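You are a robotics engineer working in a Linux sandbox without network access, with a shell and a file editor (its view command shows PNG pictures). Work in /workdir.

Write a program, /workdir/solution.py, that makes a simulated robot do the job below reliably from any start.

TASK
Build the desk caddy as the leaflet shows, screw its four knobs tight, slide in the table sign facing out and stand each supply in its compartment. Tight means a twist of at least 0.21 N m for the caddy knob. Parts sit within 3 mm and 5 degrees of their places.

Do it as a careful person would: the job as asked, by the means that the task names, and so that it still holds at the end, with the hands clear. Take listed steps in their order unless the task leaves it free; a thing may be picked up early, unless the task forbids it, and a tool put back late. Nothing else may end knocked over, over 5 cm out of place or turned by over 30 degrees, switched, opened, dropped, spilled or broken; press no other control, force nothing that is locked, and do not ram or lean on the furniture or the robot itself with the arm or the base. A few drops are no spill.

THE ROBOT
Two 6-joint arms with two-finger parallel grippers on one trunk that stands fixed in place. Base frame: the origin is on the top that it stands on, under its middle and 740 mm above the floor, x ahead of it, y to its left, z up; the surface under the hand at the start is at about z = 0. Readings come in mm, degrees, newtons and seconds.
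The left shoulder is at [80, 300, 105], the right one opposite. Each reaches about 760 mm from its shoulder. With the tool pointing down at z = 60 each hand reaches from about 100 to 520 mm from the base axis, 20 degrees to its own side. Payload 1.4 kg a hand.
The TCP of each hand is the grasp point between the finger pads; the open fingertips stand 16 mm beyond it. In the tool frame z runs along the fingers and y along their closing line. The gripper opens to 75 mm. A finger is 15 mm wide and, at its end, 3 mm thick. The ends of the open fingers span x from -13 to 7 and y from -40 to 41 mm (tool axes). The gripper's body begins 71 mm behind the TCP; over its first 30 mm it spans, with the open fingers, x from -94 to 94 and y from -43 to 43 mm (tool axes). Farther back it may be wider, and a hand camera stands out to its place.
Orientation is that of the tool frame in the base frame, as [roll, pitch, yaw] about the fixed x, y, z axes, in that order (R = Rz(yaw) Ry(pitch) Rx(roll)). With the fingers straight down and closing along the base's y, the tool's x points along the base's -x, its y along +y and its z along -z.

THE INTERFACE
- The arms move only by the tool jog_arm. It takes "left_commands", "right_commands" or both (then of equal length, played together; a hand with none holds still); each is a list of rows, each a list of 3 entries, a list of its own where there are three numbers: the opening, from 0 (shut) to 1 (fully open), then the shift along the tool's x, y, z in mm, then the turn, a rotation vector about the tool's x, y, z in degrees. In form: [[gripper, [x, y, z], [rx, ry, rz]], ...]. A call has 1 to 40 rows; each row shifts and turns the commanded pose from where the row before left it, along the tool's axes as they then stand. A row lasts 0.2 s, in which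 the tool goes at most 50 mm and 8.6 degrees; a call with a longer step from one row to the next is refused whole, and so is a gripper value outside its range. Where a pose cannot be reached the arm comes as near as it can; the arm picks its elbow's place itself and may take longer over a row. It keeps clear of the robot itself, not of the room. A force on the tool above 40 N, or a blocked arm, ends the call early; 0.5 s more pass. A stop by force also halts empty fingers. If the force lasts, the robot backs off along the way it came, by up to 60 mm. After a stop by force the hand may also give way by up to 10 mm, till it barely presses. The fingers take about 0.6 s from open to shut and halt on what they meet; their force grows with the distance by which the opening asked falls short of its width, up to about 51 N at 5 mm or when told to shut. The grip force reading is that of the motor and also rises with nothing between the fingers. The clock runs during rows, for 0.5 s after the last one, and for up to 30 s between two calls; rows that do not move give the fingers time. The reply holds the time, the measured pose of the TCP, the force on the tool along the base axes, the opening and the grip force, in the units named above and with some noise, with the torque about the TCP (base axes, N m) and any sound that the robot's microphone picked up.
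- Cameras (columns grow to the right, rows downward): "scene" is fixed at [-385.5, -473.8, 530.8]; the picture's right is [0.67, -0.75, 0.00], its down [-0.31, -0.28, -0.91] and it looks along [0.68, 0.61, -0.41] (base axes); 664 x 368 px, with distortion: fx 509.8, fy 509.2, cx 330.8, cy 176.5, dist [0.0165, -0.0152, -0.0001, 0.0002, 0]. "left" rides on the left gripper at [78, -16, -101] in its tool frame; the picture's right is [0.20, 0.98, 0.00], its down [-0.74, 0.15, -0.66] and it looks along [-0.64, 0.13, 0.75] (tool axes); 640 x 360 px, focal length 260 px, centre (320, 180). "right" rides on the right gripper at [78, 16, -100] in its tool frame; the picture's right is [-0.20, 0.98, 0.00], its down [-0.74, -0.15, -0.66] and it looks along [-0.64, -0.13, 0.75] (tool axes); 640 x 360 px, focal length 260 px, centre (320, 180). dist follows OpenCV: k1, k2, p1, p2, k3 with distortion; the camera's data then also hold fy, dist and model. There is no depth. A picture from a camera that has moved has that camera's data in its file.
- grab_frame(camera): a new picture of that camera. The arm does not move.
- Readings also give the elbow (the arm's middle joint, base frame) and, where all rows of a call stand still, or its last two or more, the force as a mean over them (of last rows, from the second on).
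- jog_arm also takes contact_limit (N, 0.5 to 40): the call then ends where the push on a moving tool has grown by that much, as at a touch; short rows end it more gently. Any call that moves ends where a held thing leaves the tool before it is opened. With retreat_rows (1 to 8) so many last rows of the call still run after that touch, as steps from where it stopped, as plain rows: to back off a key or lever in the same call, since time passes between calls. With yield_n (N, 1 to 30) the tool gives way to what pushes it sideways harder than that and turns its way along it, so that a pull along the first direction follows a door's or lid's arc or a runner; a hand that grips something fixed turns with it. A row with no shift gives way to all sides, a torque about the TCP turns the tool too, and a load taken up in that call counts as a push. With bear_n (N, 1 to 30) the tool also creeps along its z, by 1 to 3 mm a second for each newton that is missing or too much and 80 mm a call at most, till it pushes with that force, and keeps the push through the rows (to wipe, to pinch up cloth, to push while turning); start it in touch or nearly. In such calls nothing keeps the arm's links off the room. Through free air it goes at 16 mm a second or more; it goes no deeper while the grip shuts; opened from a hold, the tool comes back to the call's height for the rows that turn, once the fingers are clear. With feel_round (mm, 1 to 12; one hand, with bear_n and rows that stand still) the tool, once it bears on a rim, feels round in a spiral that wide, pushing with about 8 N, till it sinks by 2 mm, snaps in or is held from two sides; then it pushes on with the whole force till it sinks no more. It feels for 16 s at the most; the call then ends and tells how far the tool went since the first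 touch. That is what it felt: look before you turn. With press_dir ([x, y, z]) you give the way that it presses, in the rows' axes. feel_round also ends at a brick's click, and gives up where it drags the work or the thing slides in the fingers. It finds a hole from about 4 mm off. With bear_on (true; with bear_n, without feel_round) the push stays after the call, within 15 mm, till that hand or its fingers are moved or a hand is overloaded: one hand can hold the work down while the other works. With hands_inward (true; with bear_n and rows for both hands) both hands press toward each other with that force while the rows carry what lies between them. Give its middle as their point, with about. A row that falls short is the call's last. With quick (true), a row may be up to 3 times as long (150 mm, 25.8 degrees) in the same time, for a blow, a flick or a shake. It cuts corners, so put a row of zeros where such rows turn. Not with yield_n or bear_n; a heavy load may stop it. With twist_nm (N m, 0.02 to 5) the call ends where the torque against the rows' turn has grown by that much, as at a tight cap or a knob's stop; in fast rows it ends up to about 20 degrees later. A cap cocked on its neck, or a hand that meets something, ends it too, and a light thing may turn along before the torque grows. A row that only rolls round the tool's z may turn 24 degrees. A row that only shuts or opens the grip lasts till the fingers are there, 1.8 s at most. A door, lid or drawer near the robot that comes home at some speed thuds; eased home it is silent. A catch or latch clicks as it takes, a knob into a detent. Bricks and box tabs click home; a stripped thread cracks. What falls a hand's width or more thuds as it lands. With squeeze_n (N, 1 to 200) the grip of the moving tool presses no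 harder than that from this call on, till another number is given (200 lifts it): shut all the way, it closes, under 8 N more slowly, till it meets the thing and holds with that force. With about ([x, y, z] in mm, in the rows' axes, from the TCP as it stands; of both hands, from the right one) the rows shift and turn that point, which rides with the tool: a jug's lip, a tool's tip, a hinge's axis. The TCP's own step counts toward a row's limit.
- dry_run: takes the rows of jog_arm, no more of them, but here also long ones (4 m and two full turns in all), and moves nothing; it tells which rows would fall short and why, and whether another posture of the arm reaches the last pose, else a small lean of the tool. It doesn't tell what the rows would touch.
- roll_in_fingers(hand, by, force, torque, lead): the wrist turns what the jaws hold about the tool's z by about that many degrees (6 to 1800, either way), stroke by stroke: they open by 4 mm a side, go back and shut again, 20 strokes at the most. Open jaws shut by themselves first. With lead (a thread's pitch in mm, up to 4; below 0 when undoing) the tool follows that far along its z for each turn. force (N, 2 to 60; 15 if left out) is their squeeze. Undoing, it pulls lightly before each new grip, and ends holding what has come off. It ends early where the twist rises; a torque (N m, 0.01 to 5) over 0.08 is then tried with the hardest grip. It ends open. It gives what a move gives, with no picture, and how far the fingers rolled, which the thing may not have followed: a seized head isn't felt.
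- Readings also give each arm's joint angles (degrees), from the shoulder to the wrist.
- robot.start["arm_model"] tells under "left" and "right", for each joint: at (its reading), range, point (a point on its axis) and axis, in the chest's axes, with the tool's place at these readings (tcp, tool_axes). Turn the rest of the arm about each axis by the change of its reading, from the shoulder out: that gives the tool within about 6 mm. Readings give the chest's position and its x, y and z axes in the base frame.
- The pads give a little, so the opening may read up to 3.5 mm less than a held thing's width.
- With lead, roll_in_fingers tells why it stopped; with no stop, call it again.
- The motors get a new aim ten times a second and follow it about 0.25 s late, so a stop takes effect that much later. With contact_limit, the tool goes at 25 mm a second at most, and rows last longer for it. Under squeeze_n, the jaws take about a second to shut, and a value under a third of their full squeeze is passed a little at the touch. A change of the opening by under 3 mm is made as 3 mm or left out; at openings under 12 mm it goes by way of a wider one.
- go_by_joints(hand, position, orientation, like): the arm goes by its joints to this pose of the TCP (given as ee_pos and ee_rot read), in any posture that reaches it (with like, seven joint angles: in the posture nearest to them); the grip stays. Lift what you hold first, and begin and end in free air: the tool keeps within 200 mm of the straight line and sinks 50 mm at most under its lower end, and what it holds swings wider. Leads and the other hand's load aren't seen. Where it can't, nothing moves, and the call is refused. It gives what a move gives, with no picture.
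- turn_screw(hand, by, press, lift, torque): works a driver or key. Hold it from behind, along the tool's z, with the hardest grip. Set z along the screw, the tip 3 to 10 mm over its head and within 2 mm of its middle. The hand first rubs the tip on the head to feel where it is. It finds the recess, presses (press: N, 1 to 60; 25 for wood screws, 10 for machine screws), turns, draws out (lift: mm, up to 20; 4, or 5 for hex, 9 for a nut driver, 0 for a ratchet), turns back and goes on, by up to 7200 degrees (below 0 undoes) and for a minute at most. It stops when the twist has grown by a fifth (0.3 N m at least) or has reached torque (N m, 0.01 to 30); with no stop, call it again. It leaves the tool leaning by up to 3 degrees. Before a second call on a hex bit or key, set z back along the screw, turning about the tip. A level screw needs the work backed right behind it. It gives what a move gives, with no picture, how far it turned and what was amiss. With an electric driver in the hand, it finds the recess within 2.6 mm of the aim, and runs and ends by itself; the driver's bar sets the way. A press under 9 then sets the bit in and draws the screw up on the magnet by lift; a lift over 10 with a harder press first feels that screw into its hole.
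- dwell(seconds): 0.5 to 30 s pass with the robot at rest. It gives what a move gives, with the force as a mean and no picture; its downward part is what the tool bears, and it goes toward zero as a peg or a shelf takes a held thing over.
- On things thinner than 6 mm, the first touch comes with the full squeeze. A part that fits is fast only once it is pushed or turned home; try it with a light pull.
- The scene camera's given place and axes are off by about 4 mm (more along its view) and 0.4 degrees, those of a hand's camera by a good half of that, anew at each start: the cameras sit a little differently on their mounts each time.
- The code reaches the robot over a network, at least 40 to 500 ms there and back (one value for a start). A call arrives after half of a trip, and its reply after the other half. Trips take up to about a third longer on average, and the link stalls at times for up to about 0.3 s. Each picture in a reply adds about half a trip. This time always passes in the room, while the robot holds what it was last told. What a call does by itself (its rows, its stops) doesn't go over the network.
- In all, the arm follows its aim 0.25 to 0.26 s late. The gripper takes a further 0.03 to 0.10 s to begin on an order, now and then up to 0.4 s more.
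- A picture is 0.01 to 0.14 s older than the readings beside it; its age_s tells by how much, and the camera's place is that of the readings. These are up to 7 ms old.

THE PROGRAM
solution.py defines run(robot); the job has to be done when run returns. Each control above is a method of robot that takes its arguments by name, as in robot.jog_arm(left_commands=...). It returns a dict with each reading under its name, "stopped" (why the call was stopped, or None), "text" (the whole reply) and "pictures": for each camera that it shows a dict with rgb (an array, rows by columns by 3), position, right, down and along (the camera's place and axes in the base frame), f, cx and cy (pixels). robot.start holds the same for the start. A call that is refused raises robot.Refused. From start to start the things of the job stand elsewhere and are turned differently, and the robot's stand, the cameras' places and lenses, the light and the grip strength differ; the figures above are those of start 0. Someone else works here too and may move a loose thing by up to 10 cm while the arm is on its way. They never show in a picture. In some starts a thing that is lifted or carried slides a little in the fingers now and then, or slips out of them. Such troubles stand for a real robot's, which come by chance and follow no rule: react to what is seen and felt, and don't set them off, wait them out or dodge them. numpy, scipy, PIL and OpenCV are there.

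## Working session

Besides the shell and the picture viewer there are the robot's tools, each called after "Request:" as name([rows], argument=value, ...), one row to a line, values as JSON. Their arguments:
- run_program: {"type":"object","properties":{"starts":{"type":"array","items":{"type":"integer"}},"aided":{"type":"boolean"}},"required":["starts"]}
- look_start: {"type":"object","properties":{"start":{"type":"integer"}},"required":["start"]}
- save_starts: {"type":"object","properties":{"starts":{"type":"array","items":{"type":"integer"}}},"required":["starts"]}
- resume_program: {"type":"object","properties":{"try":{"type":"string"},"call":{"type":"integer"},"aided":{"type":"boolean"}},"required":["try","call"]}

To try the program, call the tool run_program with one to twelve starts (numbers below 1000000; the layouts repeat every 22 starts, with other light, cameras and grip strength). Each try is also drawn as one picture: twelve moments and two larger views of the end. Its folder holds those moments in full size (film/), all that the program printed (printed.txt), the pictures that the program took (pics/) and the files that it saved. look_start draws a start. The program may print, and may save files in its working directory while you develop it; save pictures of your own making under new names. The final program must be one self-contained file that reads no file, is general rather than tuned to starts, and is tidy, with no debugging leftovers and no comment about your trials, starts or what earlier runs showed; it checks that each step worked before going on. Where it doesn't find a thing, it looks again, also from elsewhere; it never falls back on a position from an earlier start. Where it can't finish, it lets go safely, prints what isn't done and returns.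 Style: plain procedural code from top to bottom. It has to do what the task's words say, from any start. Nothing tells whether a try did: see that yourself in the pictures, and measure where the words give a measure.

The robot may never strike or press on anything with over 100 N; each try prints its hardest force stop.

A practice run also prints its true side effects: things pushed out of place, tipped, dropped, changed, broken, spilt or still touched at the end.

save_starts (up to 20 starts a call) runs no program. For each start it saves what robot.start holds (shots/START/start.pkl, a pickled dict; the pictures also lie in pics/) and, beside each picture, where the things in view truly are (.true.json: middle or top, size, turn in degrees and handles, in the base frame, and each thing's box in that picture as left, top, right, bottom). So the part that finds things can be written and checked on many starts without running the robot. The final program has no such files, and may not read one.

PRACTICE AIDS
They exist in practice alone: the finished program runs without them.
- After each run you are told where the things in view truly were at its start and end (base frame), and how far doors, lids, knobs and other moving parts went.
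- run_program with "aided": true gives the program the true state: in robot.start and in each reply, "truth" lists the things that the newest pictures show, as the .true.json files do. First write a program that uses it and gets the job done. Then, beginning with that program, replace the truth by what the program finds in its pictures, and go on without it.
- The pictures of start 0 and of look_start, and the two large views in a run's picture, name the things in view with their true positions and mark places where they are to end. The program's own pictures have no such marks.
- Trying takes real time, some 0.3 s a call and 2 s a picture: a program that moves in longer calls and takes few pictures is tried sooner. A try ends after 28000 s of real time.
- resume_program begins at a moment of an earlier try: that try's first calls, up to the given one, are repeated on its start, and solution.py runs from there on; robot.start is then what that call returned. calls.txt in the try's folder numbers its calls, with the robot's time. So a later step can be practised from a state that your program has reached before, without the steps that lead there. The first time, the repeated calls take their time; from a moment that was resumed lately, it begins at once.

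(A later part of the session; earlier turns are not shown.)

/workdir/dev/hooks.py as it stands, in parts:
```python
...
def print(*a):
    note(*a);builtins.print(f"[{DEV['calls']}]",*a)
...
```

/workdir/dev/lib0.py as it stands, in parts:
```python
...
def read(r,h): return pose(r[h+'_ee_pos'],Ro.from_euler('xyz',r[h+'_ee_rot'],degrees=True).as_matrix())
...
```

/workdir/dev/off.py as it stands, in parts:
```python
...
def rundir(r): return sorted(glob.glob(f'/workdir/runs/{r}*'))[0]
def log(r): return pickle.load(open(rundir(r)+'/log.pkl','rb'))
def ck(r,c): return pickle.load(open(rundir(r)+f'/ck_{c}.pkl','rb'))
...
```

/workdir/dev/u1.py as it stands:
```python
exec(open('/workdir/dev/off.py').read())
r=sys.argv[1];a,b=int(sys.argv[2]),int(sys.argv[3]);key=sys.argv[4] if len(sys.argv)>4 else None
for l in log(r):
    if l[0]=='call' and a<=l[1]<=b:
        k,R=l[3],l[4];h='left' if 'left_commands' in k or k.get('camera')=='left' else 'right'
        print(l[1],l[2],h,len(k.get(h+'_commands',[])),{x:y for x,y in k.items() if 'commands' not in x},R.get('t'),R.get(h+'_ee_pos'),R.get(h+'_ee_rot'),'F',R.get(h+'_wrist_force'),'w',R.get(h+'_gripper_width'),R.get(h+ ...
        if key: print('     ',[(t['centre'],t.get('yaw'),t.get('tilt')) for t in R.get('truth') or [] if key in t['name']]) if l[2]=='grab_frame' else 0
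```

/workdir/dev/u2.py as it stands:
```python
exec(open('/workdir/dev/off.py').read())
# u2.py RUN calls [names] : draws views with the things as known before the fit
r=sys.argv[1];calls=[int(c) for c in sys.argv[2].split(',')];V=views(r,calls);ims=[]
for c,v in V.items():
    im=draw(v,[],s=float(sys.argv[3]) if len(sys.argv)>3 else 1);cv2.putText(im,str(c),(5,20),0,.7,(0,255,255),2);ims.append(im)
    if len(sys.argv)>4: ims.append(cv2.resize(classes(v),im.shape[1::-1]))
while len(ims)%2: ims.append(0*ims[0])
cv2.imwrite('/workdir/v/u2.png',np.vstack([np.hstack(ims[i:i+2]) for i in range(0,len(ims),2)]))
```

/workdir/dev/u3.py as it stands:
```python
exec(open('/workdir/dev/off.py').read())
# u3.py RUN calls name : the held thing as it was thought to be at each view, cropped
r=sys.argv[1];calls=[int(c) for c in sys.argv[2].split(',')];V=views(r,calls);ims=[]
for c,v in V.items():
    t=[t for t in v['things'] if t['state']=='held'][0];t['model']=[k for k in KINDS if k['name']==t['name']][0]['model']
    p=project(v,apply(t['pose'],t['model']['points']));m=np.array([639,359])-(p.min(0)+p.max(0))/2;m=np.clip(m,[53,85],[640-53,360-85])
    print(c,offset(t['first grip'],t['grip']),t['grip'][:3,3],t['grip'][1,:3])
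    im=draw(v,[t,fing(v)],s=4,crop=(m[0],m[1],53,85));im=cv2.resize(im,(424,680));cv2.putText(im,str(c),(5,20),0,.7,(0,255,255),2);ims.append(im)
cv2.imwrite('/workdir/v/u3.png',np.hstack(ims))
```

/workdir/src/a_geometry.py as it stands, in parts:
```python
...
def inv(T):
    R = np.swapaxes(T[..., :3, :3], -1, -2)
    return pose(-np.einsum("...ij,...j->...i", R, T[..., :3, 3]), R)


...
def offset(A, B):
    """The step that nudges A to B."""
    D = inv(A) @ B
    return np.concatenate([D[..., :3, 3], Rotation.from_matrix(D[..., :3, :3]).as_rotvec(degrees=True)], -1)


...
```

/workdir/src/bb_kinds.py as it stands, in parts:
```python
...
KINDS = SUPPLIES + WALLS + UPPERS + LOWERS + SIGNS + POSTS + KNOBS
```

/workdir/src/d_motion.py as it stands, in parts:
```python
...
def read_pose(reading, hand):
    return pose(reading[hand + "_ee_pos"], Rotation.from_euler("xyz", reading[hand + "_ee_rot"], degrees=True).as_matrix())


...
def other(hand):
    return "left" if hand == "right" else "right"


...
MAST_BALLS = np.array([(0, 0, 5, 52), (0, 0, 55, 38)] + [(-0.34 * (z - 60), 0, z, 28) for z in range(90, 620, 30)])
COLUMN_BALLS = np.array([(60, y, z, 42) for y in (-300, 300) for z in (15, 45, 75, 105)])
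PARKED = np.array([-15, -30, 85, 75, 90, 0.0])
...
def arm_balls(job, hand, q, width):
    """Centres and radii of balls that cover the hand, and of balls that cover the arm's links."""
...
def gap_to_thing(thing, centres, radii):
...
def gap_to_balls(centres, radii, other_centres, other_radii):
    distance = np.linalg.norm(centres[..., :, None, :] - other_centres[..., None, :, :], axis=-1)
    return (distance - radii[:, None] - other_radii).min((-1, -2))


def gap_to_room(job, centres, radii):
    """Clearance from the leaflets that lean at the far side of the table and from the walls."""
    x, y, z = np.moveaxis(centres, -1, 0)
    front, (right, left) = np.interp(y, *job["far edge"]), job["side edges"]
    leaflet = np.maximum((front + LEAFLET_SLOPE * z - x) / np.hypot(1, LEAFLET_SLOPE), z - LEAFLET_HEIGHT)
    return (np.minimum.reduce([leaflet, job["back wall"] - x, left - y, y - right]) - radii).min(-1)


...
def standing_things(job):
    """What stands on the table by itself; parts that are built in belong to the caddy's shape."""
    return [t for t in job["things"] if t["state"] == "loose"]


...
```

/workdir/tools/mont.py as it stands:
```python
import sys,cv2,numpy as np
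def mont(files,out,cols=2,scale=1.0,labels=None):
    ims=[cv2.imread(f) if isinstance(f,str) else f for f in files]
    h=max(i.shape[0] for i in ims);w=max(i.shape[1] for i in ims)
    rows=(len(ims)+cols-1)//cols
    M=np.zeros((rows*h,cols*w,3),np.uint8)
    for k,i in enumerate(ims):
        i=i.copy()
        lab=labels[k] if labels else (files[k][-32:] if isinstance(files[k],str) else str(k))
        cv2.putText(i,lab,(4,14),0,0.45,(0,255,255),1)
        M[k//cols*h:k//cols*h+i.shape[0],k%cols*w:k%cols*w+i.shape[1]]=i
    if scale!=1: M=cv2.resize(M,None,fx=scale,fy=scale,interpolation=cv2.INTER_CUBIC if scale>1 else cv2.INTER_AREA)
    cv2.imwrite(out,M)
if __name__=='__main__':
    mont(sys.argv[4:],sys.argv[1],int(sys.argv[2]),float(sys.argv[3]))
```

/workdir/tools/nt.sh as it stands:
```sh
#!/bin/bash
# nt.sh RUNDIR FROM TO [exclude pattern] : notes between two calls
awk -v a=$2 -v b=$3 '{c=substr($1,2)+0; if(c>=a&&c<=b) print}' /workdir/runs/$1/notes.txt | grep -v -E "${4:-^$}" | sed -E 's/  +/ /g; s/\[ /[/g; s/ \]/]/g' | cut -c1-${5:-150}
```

View /workdir/v/u2.png

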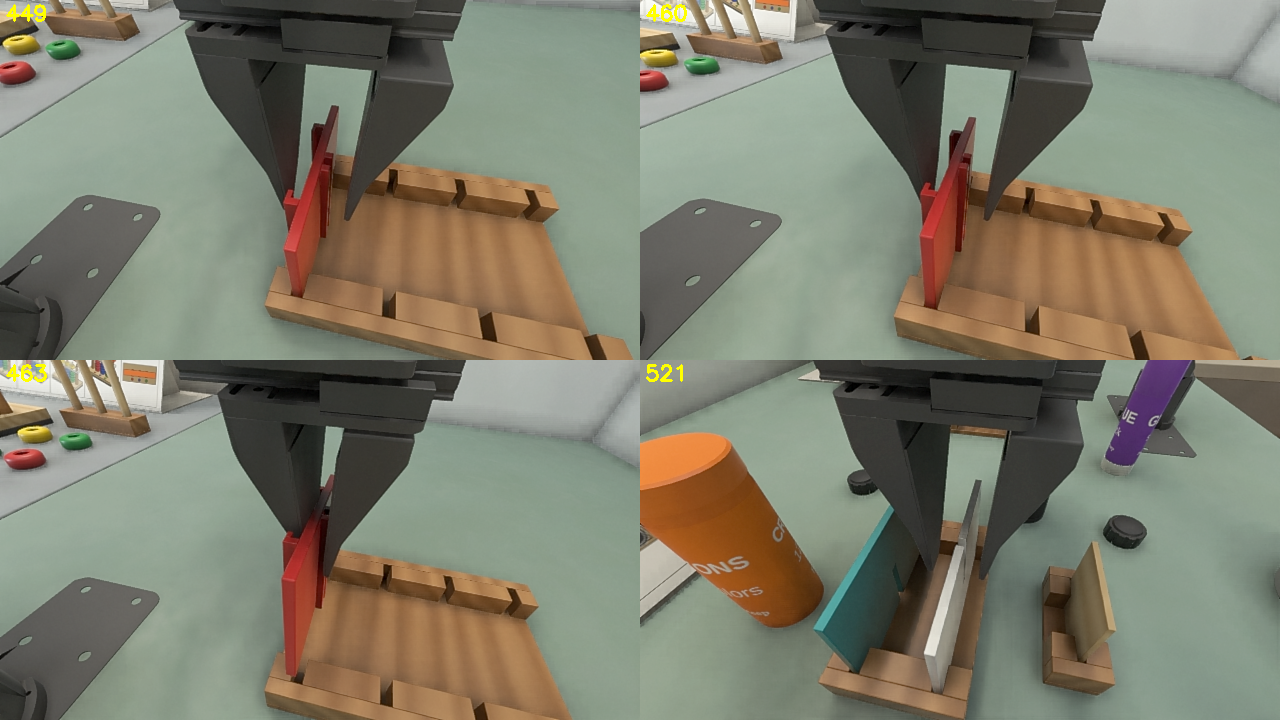

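```bash
cd /workdir && cat > dev/u6.py <<'EOF'
exec(open('/workdir/dev/off.py').read())
for r in sys.argv[1:]:
    L=log(r);prev={};v=None
    for l in L:
        if l[0]=='view': v=l[2]
        if l[0]=='call' and l[2]=='jog_arm':
            k,R=l[3],l[4];h='left' if 'left_commands' in k else 'right'
            if 'squeeze_n' in k and h in prev:
                red=[t for t in v['things'] if t['name']=='red wall'][0]
                if red['state']=='loose' and np.linalg.norm((red['pose']-v['tool'])[:3,3])<60:
                    G=inv(red['pose'])@v['tool'];s=-np.sign(G[1,1]);d=offset(read_pose(prev[h],h),read_pose(R,h))
                    print(r,l[1],h,'w',R[h+'_gripper_width'],'pocket side',s,'tcp x(tool dir)',(G[0,3]*np.sign(G[0,0])).round(1),'z',G[2,3].round(1),'tilt',np.degrees(np.arcsin(G[2,0])).round(0),'twist*s',(d[5]*s).round(1),'shift*s',(d[1]*s).round(1))
            prev[h]=R
EOF
python3 dev/u6.py 027_start13 028_start13 028_start0 028_start1 028_start15 028_start3 028_start10 | awk '{$1="";print}' | sort -k15,15n -k11,11n | cut -c1-120 | awk 'NR%1==0' | head -70; python3 - <<'EOF'
exec(open('/workdir/dev/off.py').read())
for l in log('028_start0'):
    if l[0]=='drive' and l[1] in (518,520,595): print(l[1],l[4][-1],l[6])
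EOF
```

```text
 450 right w 12.6 pocket side 1.0 tcp x(tool dir) 1.1 z 50.0 tilt -30.0 twist*s -1.9 shift*s 0.6
 436 left w 13.2 pocket side -1.0 tcp x(tool dir) 0.3 z 47.7 tilt -29.0 twist*s -1.4 shift*s 2.8
 369 right w 12.4 pocket side 1.0 tcp x(tool dir) 0.2 z 57.4 tilt -21.0 twist*s -2.8 shift*s 1.2
 382 right w 11.9 pocket side 1.0 tcp x(tool dir) 1.8 z 54.2 tilt -21.0 twist*s -3.1 shift*s 0.9
 358 right w 12.2 pocket side 1.0 tcp x(tool dir) 0.5 z 52.3 tilt -20.0 twist*s -3.3 shift*s 0.8
 404 left w 12.0 pocket side -1.0 tcp x(tool dir) 0.5 z 49.1 tilt -20.0 twist*s -3.2 shift*s -0.3
 433 right w 12.4 pocket side 1.0 tcp x(tool dir) 1.7 z 52.7 tilt -20.0 twist*s -3.1 shift*s 0.3
 500 left w 12.5 pocket side -1.0 tcp x(tool dir) 1.7 z 49.3 tilt -20.0 twist*s -1.6 shift*s 0.9
 415 left w 12.2 pocket side -1.0 tcp x(tool dir) 1.8 z 49.0 tilt -20.0 twist*s -2.0 shift*s 1.2
 393 left w 11.5 pocket side -1.0 tcp x(tool dir) 2.0 z 49.7 tilt -20.0 twist*s -3.7 shift*s -0.3
 382 left w 12.5 pocket side -1.0 tcp x(tool dir) 2.8 z 48.9 tilt -20.0 twist*s -2.0 shift*s 1.8
 459 right w 11.8 pocket side 1.0 tcp x(tool dir) 2.5 z 50.2 tilt -10.0 twist*s -3.5 shift*s -2.2
 468 right w 12.2 pocket side 1.0 tcp x(tool dir) 4.5 z 49.9 tilt -10.0 twist*s -3.6 shift*s 0.3
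 462 left w 11.8 pocket side -1.0 tcp x(tool dir) 4.7 z 49.7 tilt -10.0 twist*s -2.6 shift*s -0.4
 313 right w 8.2 pocket side 1.0 tcp x(tool dir) 5.2 z 53.0 tilt -10.0 twist*s -0.5 shift*s 0.7
 480 left w 8.2 pocket side -1.0 tcp x(tool dir) 5.3 z 50.2 tilt -10.0 twist*s -0.2 shift*s 0.5
 477 right w 11.8 pocket side 1.0 tcp x(tool dir) 5.7 z 52.2 tilt -10.0 twist*s -3.7 shift*s -0.8
 463 left w 11.7 pocket side 1.0 tcp x(tool dir) 5.8 z 50.2 tilt -10.0 twist*s -2.9 shift*s -1.2
 461 left w 8.2 pocket side 1.0 tcp x(tool dir) 6.3 z 49.4 tilt -10.0 twist*s -0.6 shift*s -0.2
 300 right w 11.8 pocket side 1.0 tcp x(tool dir) 6.5 z 48.8 tilt -9.0 twist*s -2.7 shift*s -0.6
 358 left w 12.2 pocket side -1.0 tcp x(tool dir) 9.2 z 49.6 tilt -1.0 twist*s -2.2 shift*s -1.0
 352 left w 12.0 pocket side 1.0 tcp x(tool dir) 6.0 z 50.1 tilt -0.0 twist*s -2.3 shift*s -1.3
 383 left w 12.0 pocket side -1.0 tcp x(tool dir) 6.5 z 50.7 tilt -0.0 twist*s -2.1 shift*s 0.3
 363 left w 12.0 pocket side 1.0 tcp x(tool dir) 7.7 z 50.3 tilt -0.0 twist*s -2.2 shift*s -1.7
 424 left w 12.2 pocket side -1.0 tcp x(tool dir) 7.9 z 49.6 tilt 0.0 twist*s -2.3 shift*s -0.8
 402 left w 12.2 pocket side -1.0 tcp x(tool dir) 8.0 z 48.9 tilt 0.0 twist*s -2.3 shift*s -1.7
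 450 left w 12.0 pocket side 1.0 tcp x(tool dir) 8.2 z 51.1 tilt -0.0 twist*s -2.3 shift*s -1.6
 393 left w 11.7 pocket side 1.0 tcp x(tool dir) 8.3 z 49.9 tilt 0.0 twist*s -2.7 shift*s -1.9
 446 left w 12.2 pocket side -1.0 tcp x(tool dir) 8.3 z 50.7 tilt -0.0 twist*s -2.2 shift*s -1.0
 452 left w 12.0 pocket side 1.0 tcp x(tool dir) 8.5 z 50.6 tilt 0.0 twist*s -2.1 shift*s -0.8
 374 left w 12.0 pocket side 1.0 tcp x(tool dir) 8.6 z 49.6 tilt 0.0 twist*s -2.1 shift*s -1.3
 369 left w 12.2 pocket side -1.0 tcp x(tool dir) 8.8 z 49.7 tilt 0.0 twist*s -2.3 shift*s -1.3
 391 left w 11.8 pocket side -1.0 tcp x(tool dir) 8.8 z 50.1 tilt 0.0 twist*s -2.6 shift*s 0.3
 404 left w 12.2 pocket side 1.0 tcp x(tool dir) 8.8 z 50.6 tilt -0.0 twist*s -1.8 shift*s -1.1
 474 left w 11.7 pocket side 1.0 tcp x(tool dir) 8.9 z 49.4 tilt -0.0 twist*s -2.8 shift*s -1.9
 397 left w 11.8 pocket side 1.0 tcp x(tool dir) 9.0 z 49.1 tilt -0.0 twist*s -2.4 shift*s -1.8
 415 left w 11.4 pocket side 1.0 tcp x(tool dir) 9.0 z 49.0 tilt -0.0 twist*s -2.6 shift*s -1.9
 435 left w 12.2 pocket side -1.0 tcp x(tool dir) 9.1 z 50.0 tilt -0.0 twist*s -2.3 shift*s -0.4
 426 left w 11.6 pocket side 1.0 tcp x(tool dir) 9.2 z 49.8 tilt -0.0 twist*s -2.4 shift*s -1.3
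 426 left w 11.7 pocket side 1.0 tcp x(tool dir) 9.3 z 50.5 tilt -0.0 twist*s -2.8 shift*s -2.0
 380 left w 11.8 pocket side -1.0 tcp x(tool dir) 9.4 z 50.2 tilt 0.0 twist*s -2.7 shift*s -0.2
 382 left w 11.7 pocket side 1.0 tcp x(tool dir) 9.4 z 48.8 tilt 0.0 twist*s -2.7 shift*s -1.2
 510 left w 11.8 pocket side -1.0 tcp x(tool dir) 9.6 z 50.0 tilt -0.0 twist*s -2.6 shift*s -1.9
 565 left w 11.8 pocket side -1.0 tcp x(tool dir) 9.8 z 49.9 tilt -0.0 twist*s -2.3 shift*s -0.9
 371 left w 11.7 pocket side 1.0 tcp x(tool dir) 10.0 z 49.9 tilt 0.0 twist*s -2.5 shift*s -1.2
 532 left w 11.8 pocket side -1.0 tcp x(tool dir) 10.1 z 50.5 tilt -0.0 twist*s -2.3 shift*s -0.5
 576 left w 11.4 pocket side -1.0 tcp x(tool dir) 10.9 z 50.9 tilt 0.0 twist*s -2.9 shift*s -1.3
 587 left w 11.8 pocket side -1.0 tcp x(tool dir) 11.4 z 50.1 tilt 0.0 twist*s -2.4 shift*s -1.7
 413 left w 12.2 pocket side -1.0 tcp x(tool dir) 8.6 z 49.8 tilt 1.0 twist*s -2.2 shift*s -0.7
 543 left w 13.7 pocket side -1.0 tcp x(tool dir) 16.2 z 49.9 tilt 15.0 twist*s 0.4 shift*s 4.6
 521 left w 13.7 pocket side -1.0 tcp x(tool dir) 16.5 z 51.4 tilt 16.0 twist*s 0.3 shift*s 4.6
 554 left w 13.3 pocket side -1.0 tcp x(tool dir) 16.8 z 50.9 tilt 16.0 twist*s 0.5 shift*s 4.3
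518 [ 54.08  20.18  94.36  67.52  87.67 -33.5 ] [ 54.55  19.29  94.3   67.65  87.22 -33.49]
520 [ 54.16  21.23  97.85  62.97  87.66 -33.43] [ 54.6   19.64  96.8   63.3   86.59 -33.44]
595 [ 79.94  28.15  94.49  60.32  88.87 -52.35] [ 81.19  27.92  93.07  61.3   88.55 -51.34]
```

```bash
cd /workdir && cat >> dev/off.py <<'EOF'
def relinked(job):
    for t in job['things'][1:]: t.update({a:b for a,b in [k for k in KINDS if k['name']==t['name']][0].items() if a!='signs'})
    return job
def last_ck(r,call):
    return relinked(ck(r,max(c for c in (int(f.split('_')[-1][:-4]) for f in glob.glob(rundir(r)+'/ck_*.pkl')) if c<=call)))
def gaps_by_term(job,hand,q,width):
    q=q[None];(c,r),(L,lr)=arm_balls(job,hand,q,width);out=[]
    for nm,C,R in (('hand',c,r),('link',L,lr)):
        for t in standing_things(job)+job['racks']:
            g=[gap_to_thing(t,C[:,i:i+1],R[i:i+1])[0] for i in range(len(R))];out.append((min(g),nm,int(np.argmin(g)),t.get('name','rack')))
        out+=[(gap_to_room(job,C,R)[0],nm,'room'),(gap_to_balls(C,R,MAST_BALLS[:,:3],MAST_BALLS[:,3])[0],nm,'mast')]
        for k,(a,b) in enumerate(arm_balls(job,other(hand),PARKED,75)): out.append((gap_to_balls(C,R,a,b)[0],nm,'parked',k))
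    out+=[(gap_to_balls(c,r,COLUMN_BALLS[:,:3],COLUMN_BALLS[:,3])[0],'column'),(gap_to_balls(c,r,L[:,:5],lr[:5])[0],'self')]
    return [(round(float(o[0]),1),)+o[1:] for o in sorted(out,key=lambda o:o[0])[:5]]
EOF
python3 - <<'EOF'
exec(open('/workdir/dev/off.py').read())
for r,c,w in (('028_start0',520,24),('028_start0',595,47),('028_start15',367,29)):
    l=[l for l in log(r) if l[0]=='drive' and l[1]==c][0];job=last_ck(r,c);print(l[2],l[4][-1],l[6],gaps_by_term(job,l[2],l[6],w))
EOF
python3 dev/u1.py 028_start0 593 597 | cut -c1-170; python3 dev/u2.py 028_start0 594,596 1; ls runs/028_start0/film
```

```text
left [ 54.16  21.23  97.85  62.97  87.66 -33.43] [ 54.6   19.64  96.8   63.3   86.59 -33.44] [(5.4, 'hand', 16, 'lower divider'), (15.9, 'hand', 4, 'upper divider'), (21.8, 'hand', 22, 'pencil tube'), (24.1, 'hand', 0, 'rack'), (26.2, 'hand', 0, 'rack')]
left [ 79.94  28.15  94.49  60.32  88.87 -52.35] [ 81.19  27.92  93.07  61.3   88.55 -51.34] [(8.3, 'hand', 11, 'knob'), (10.0, 'hand', 23, 'glue stick'), (25.9, 'hand', 10, 'pencil tube'), (50.6, 'hand', 30, 'table sign'), (59.0, 'link', 11, 'glue stick')]
right [ 75.59  51.55  45.64  57.83  85.11 -11.2 ] [ 75.15  50.07  46.2   57.25  84.47 -10.95] [(6.4, 'hand', 3, 'red wall'), (23.6, 'hand', 0, 'rack'), (28.7, 'hand', 11, 'rack'), (38.3, 'hand', 30, 'caddy'), (62.2, 'hand', 11, 'rack')]
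593 jog_arm left 10 {} 1033.5 [142.0, -37.9, 44.0] [-177.3, -0.3, 47.5] F [-1.3, -0.5, 1.5] w 48.0 0.0 None []
594 grab_frame left 0 {'camera': 'left'} None None None F None w None None None []
595 jog_arm left 4 {} 1035.3 [143.0, -38.7, 23.7] [-177.3, -0.3, 47.5] F [-0.7, -0.8, 1.5] w 48.0 0.0 None []
596 grab_frame left 0 {'camera': 'left'} None None None F None w None None None []
597 jog_arm left 6 {'squeeze_n': 200} 1037.6 [143.0, -38.7, 23.5] [-177.3, -0.3, 47.6] F [-1.1, -2.8, 3.6] w 26.8 51.2 None []
00_0s.png
01_55s.png
02_94s.png
03_161s.png
04_296s.png
05_414s.png
06_634s.png
07_836s.png
08_1031s.png
09_1291s.png
10_1509s.png
11_1848s.png
```

View /workdir/v/u2.png

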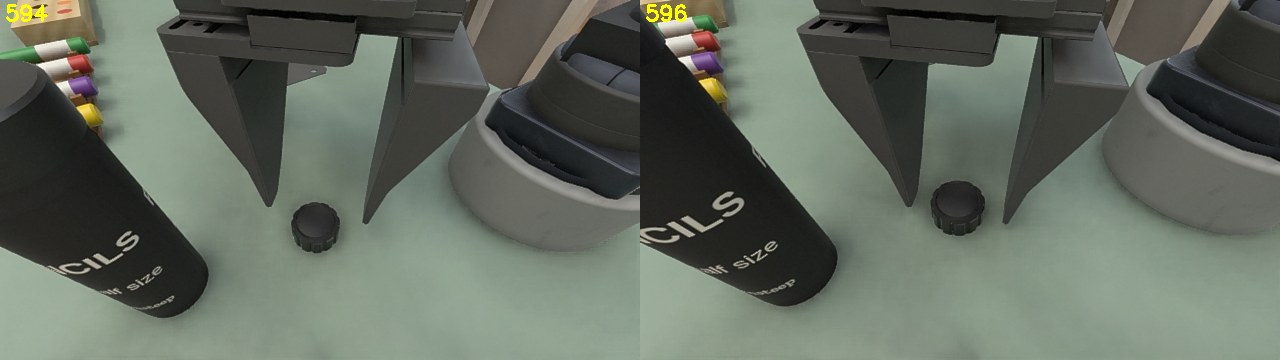

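```bash
cd /workdir && tools/nt.sh 028_start15 480 530 "locate|CHECK" 130 | head -60; python3 dev/u3.py 028_start15 482,490,552 >/dev/null; python3 dev/u2.py 028_start15 490,552 1
```

```text
[480 845s] width 8.2 8.8
[482 847s] in hand red wall 0.48 0.59 [2.26 1.25 5.1 0.24 -0.45 0.44] [2.26 1.25 5.1 0.24 -0.45 0.44]
[484 850s] in hand red wall 0.7 0.61 [0.4 0.29 -0.37 0.2 -0.22 0.08] [0.4 1.55 -0.37 0.45 -0.22 0.52]
[486 852s] in hand red wall 0.68 0.66 [0.69 -0.17 -0.67 -0.02 -0.13 -0.46] [0.9 1.24 -0.86 0.33 -0.24 0.02]
[486 852s] line up miss [1.24 -0.77 -5.88 -0.09 0.16 0.13]
[488 854s] in hand red wall 0.66 0.59 [0.52 0. -0.5 0.1 -0.07 -0.5] [0.92 1.26 -0.87 0.43 -0.29 -0.06]
[488 854s] line up miss [1.54 1.16 -0.86 -0.16 -0.13 -0.25]
[490 856s] in hand red wall 0.68 0.61 [-0.3 -0.07 -0.94 -0.2 0.65 -0.14] [0.36 1.19 -1.56 0.17 0.41 0.09]
[490 856s] line up miss [0.44 0.43 -1.45 0.1 -0.24 -0.22]
[491 858s] corners -1.31 [0.66 1.03] [-2.29 5.15] [1.5, -7.6, 5.6]
[492 863s] corners -1.94 [3.64 4.43] [-2.79 4.46] [0.8, 0.5, 1.3]
[493 864s] lower 74.6 [-1.05 3.71 74.23 0.28 4.18 -0.41] [-1.3, 3.4, -3.1]
[495 866s] in hand red wall 0.68 0.66 [0.16 0.1 -0.81 0.01 0.62 0.01] [0.57 1.35 -1.67 0.33 0.39 0.11]
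[495 866s] line up miss [0.04 0.53 -0.29 0.13 0.06 0.13]
[496 869s] corners -2.64 [0.22 0.41] [-1.73 6.67] [1.5, -4.7, 4.2]
[497 873s] corners -2.24 [-1.39 -1.2] [-1.86 7.02] [0.6, -4.1, 3.4]
[498 875s] lower 74.6 [1.35 -1.38 72.47 -0.57 -5.26 -0.01] [-0.7, 2.2, -2.0]
[500 877s] in hand red wall 0.73 0.64 [-0.01 -0.03 -1.06 -0.11 0.64 -0.06] [0.56 1.23 -1.93 0.22 0.42 0.04]
[500 877s] line up miss [1.66 -0.42 -0.36 0.44 0.35 0.1]
[502 879s] in hand red wall 0.74 0.63 [-0.01 -0.01 -0.41 -0.09 0.04 -0.02] [0.55 1.23 -1.97 0.23 0.43 0.01]
[502 879s] line up miss [-0.1 0.05 -0.61 -0.02 0.13 -0.06]
[503 882s] corners -1.21 [0.01 0.12] [-3.42 4.63] [1.2, -5.8, 2.9]
[504 884s] corners -0.19 [0.25 0.44] [5.67 4.46] [-1.2, -0.3, 6.4]
[505 887s] corners -0.03 [-1.08 0.34] [6.17 4.46] [0.2, -0.8, 7.2]
[506 889s] corners -0.02 [-0.92 0.5] [6.37 4.32] [0.5, -4.2, 9.3]
[507 890s] lower 74.6 [0.38 0.39 75.69 -0.71 -0.93 -0.66] [-0.8, 3.7, -2.4]
[509 892s] in hand red wall 0.68 0.6 [-0.28 0.08 -0.16 -0. 0.39 0.12] [0.28 1.31 -1.82 0.23 0.8 0.15]
[509 892s] line up miss [1.18 0.01 0.57 -0. -0.1 0.16]
[511 894s] in hand red wall 0.69 0.63 [-0.26 0.11 -0.21 0. 0.51 0.04] [0.29 1.33 -2.03 0.23 0.93 0.14]
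[511 894s] line up miss [0.67 0.73 -1.23 -0.07 -0.01 -0.11]
[512 896s] corners -2.12 [0.98 0.8] [-2.67 5.34] [0.6, -6.6, 6.7]
[513 901s] corners -2.42 [-0.27 -0.42] [-2.66 6.17] [0.6, -3.3, 2.8]
[514 902s] lower 74.6 [1.92 -1.1 72.84 -0.46 -5.24 -0.2] [-1.1, 1.3, -1.6]
[516 905s] in hand red wall 0.71 0.62 [-0.16 -0.05 0.28 0.02 0.14 -0.04] [0.4 1.26 -1.65 0.25 0.57 0.06]
[516 905s] line up miss [0.89 0.69 1.79 -0. -0.24 -0.01]
[517 907s] corners -0.2 [0.9 0.91] [-4.08 3.52] [-0.1, -4.2, 1.4]
[518 909s] corners 3.39 [0.13 0.35] [-2.4 -2.9] [1.0, -4.8, 4.0]
[519 913s] corners 3.29 [0.74 1.8] [-1.89 -3.07] [1.8, -4.7, 4.2]
[520 914s] corners 3.17 [0.34 1.4] [-1.51 -3.18] [1.3, -4.9, 5.5]
[521 916s] lower 74.6 [2.52 0.58 72.63 -0.48 -0.71 -0.46] [-0.8, 3.4, -3.0]
[523 917s] in hand red wall 0.69 0.64 [0.4 0.16 0.97 0.2 -0.27 0.] [0.81 1.42 -0.97 0.43 0.3 0.07]
[523 917s] line up miss [1.57 -0.07 -0.22 0.1 -0.03 0.03]
[525 919s] in hand red wall 0.69 0.65 [0.33 0.06 0.98 0.21 -0.31 -0.04] [0.74 1.37 -0.85 0.45 0.25 0.03]
[525 919s] line up miss [1.17 0.08 -1.05 0.2 -0.06 0.24]
[527 921s] in hand red wall 0.66 0.63 [0.23 0.07 0.85 0.17 -0.29 0.07] [0.64 1.4 -0.81 0.42 0.28 0.13]
[527 921s] line up miss [1.39 0.3 -0.13 0.02 -0.46 -0.03]
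[529 923s] in hand red wall 0.67 0.63 [-0.55 -0.04 -0.36 -0.07 0.65 0.08] [0.09 1.34 -1.33 0.35 0.94 0.15]
[529 923s] line up miss [1.45 0.56 -0.08 -0.15 -0.2 0.19]Traceback (most recent call last):
  File "/workdir/dev/u3.py", line 7, in <module>
    print(c,offset(t['first grip'],t['grip']),t['grip'][:3,3],t['grip'][1,:3])
                   ~^^^^^^^^^^^^^^
KeyError: 'first grip'
```

```bash
cd /workdir && tools/nt.sh 028_start1 312 362 "locate|CHECK" 130 | head -50
```

```text
[312 559s] signs [0. -3.] [-0.01 -25.57]
[312 559s] at grasp [-1.09 0.59 -2.23 0.18 -0.79 -0.12]
[313 561s] width 8.2 8.8
[315 563s] in hand red wall 0.66 0.64 [-2.29 1.07 1.08 0.11 0.48 -0.61] [-2.29 1.07 1.08 0.11 0.48 -0.61]
[317 566s] in hand red wall 0.76 0.67 [-0.16 0.27 -0.54 0.04 -0.55 -0.12] [-0.17 1.35 -0.54 0.15 -0.55 -0.73]
[319 568s] in hand red wall 0.7 0.62 [0.4 0.06 -0.07 -0.06 -0.48 -0.08] [0.31 1.27 -0.34 0.07 -0.76 -0.75]
[319 568s] line up miss [-0.48 3.01 0.53 0.05 0.13 -1.4]
[321 571s] in hand red wall 0.74 0.67 [-0.46 0.08 -0.28 -0.01 0.12 0.09] [-0.47 1.35 -0.62 0.1 -0.43 -0.64]
[321 571s] line up miss [-0.47 -2.04 -1.81 -0.41 0.04 0.47]
[323 573s] in hand red wall 0.71 0.65 [-0.02 -0.01 -0.07 0.02 -0.12 0.1] [-0.11 1.3 -0.51 0.13 -0.61 -0.59]
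[323 573s] line up miss [-1.65 -0.7 -0.6 0.06 0.11 -0.17]
[325 576s] in hand red wall 0.69 0.66 [0.09 0.01 0. -0.07 -0.09 -0.02] [-0.02 1.31 -0.51 0.05 -0.65 -0.66]
[325 576s] line up miss [-0.47 -0.81 -0.02 -0.18 -0.17 0.16]
[326 578s] corners -2.21 [0.31 0.07] [-3.32 4.72] [2.6, 2.7, 5.4]
[327 580s] corners -2.26 [0.21 -0.12] [-3.97 -1.1] [-2.0, -1.7, 4.8]
[328 584s] corners -2.0 [1.08 2.07] [-3.88 -1.8] [-0.7, -0.3, 3.3]
[329 586s] corners -2.44 [0.49 0.86] [-3.65 -1.92] [-0.3, -1.9, 5.8]
[330 588s] lower 74.6 [0.36 -1.15 71.37 -0.05 0.27 -0.23] [-1.1, -2.1, -3.8]
[332 590s] in hand red wall 0.76 0.76 [0.12 0.05 0.08 0.01 -0.19 0.09] [0.01 1.36 -0.43 0.11 -0.8 -0.57]
[332 590s] line up miss [-0.77 -0.62 0.36 -0.24 -0.21 -0.13]
[333 592s] corners -1.16 [0.48 0.4] [-4.28 3.75] [2.2, 2.8, 2.4]
[334 595s] corners 1.17 [1.7 0.94] [2.16 1.15] [-1.4, 3.4, 10.2]
[335 598s] corners 3.08 [2.04 1.01] [1.2 -0.98] [-1.1, -0.1, 6.7]
[336 600s] corners 2.94 [2.01 1.34] [0.89 -1.28] [0.4, 3.8, 10.0]
[337 602s] lower 74.6 [0.19 -1.21 70.62 -0.01 0.44 0.] [-2.6, -0.8, -5.0]
[339 604s] in hand red wall 0.68 0.67 [0.4 0.44 0.71 0.91 -0.33 0.45] [0.38 1.74 0.2 1.01 -0.98 -0.19]
[339 604s] line up miss [-0.5 -0.17 0.87 0.17 -0.02 -0.16]
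[340 606s] corners -1.4 [-0.19 -0.18] [-0.56 8.04] [1.2, 2.9, 8.3]
[341 611s] corners -1.77 [0.15 -0.61] [-0.9 8.81] [-3.4, 1.5, 5.1]
[342 613s] lower 74.6 [0.86 -1.38 69.73 0.16 5. 0.34] [-1.4, 0.1, -3.9]
[344 615s] in hand red wall 0.66 0.75 [1.7 0.32 1.29 0.76 -0.99 0.09] [1.67 1.66 0.8 0.86 -1.64 -0.49]
[344 615s] line up miss [0.82 -1.17 0.34 -0.13 -0.25 0.46]
[346 617s] in hand red wall 0.68 0.7 [1.34 0.36 1.23 0.79 -0.93 0.2] [1.34 1.7 0.82 0.92 -1.73 -0.36]
[346 617s] line up miss [0.93 0.92 -0.34 0.79 -0.26 0.09]
[347 620s] corners -1.85 [1.02 1.04] [-6.8 0.93] [1.6, 3.2, 0.5]
[348 622s] corners 2.38 [2.67 2.12] [0.34 -0.99] [1.3, 3.0, 9.8]
[349 626s] corners 2.91 [3.19 1.79] [0.26 -1.57] [-1.8, -0.1, 6.0]
[350 627s] corners 2.7 [3.51 2.31] [0.17 -1.83] [0.7, 2.9, 9.0]
[351 630s] lower 74.6 [0.9 -0.61 71.86 0.11 0.23 -0.21] [-2.2, -0.5, -2.7]
[353 631s] in hand red wall 0.63 0.6 [-0.49 0.28 -0. 0.51 0.6 0.47] [-0.11 1.95 0.2 1.37 -0.38 -0.01]
[353 631s] line up miss [1.02 1.62 -0.25 0.54 -0.11 0.08]
[355 634s] in hand red wall 0.62 0.67 [-0.27 0. 0.46 0.03 0.94 0.05] [0.09 1.7 0.66 0.95 -0.04 -0.3]
[355 634s] line up miss [1.11 -0.05 -0.6 0.12 -0.2 0.21]
[357 636s] in hand red wall 0.64 0.57 [0.69 0.06 -0.16 0.17 0.1 0.08] [1.07 1.76 0.51 1.12 -0.88 -0.22]
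[357 636s] line up miss [0.75 1.03 0.86 0.33 0.17 -0.15]
[358 639s] corners -1.67 [0.94 0.64] [-0.57 8.36] [2.0, 1.9, 8.7]
[359 643s] corners -2.16 [1.21 0.99] [-1.01 8.4] [-2.9, 0.0, 4.9]
[360 645s] lower 74.6 [-0.04 0.2 69.88 -0.25 5.13 0.08] [-1.7, -0.7, -2.8]
[362 647s] in hand red wall 0.65 0.69 [-0.02 0.04 -0.64 0.08 -0.1 -0.05] [1.05 1.75 0.02 1.03 -0.97 -0.35]
[362 647s] line up miss [-0.27 1.89 -1.42 -0.12 -0.27 -0.]
```

```bash
cd /workdir && sed -i "s/first grip/flat grip/" dev/u3.py && python3 dev/u3.py 028_start15 490,502,527 && cp v/u3.png v/u3a.png && python3 dev/u3.py 028_start1 325,346,355
```

```text
490 [ 0.65  1.25 -0.62  0.38 -0.23  0.23] [-0.73 -1.05 46.34] [ 0.    1.   -0.01]
502 [ 0.57  1.24 -1.56  0.33  0.39  0.04] [-0.49 -1.06 47.26] [ 0.    1.   -0.01]
527 [ 0.4   1.33 -1.65  0.25  0.57  0.07] [-0.31 -0.97 47.32] [ 0.  1. -0.]
325 [-0.11  1.3  -0.51  0.12 -0.55 -0.64] [ 2.67  1.   51.88] [ 0.01 -1.    0.  ]
346 [ 0.01  1.36 -0.43  0.13 -0.8  -0.57] [ 2.78  0.94 51.78] [ 0.01 -1.    0.  ]
355 [ 0.38  1.7   0.2   0.92 -0.98 -0.36] [ 3.03  0.6  51.09] [ 0.01 -1.    0.02]
```

View /workdir/v/u3a.png

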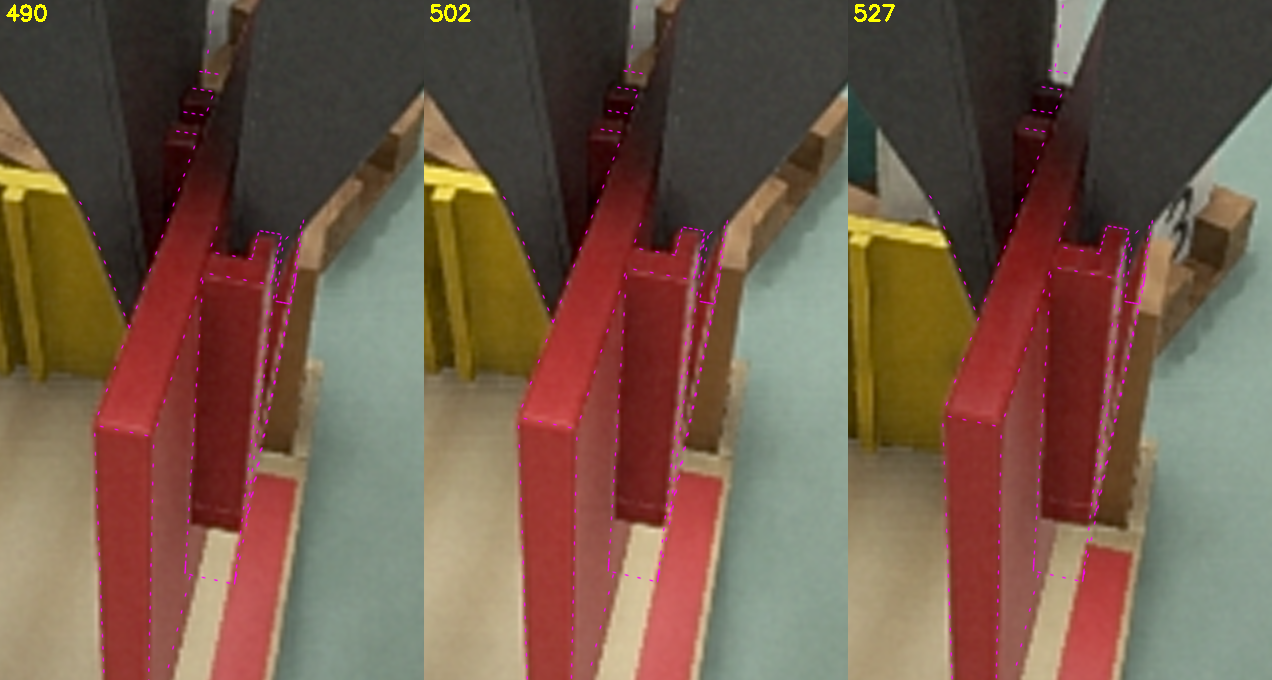

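```bash
cd /workdir && wc -l src/*
```

```text
  145 src/a_geometry.py
  104 src/b_models.py
   80 src/bb_kinds.py
  217 src/c_vision.py
  243 src/d_motion.py
  283 src/e_looking.py
   76 src/f_survey.py
  170 src/g_finding.py
  169 src/h_planning.py
  312 src/i_skills.py
   68 src/z_main.py
 1867 total
```

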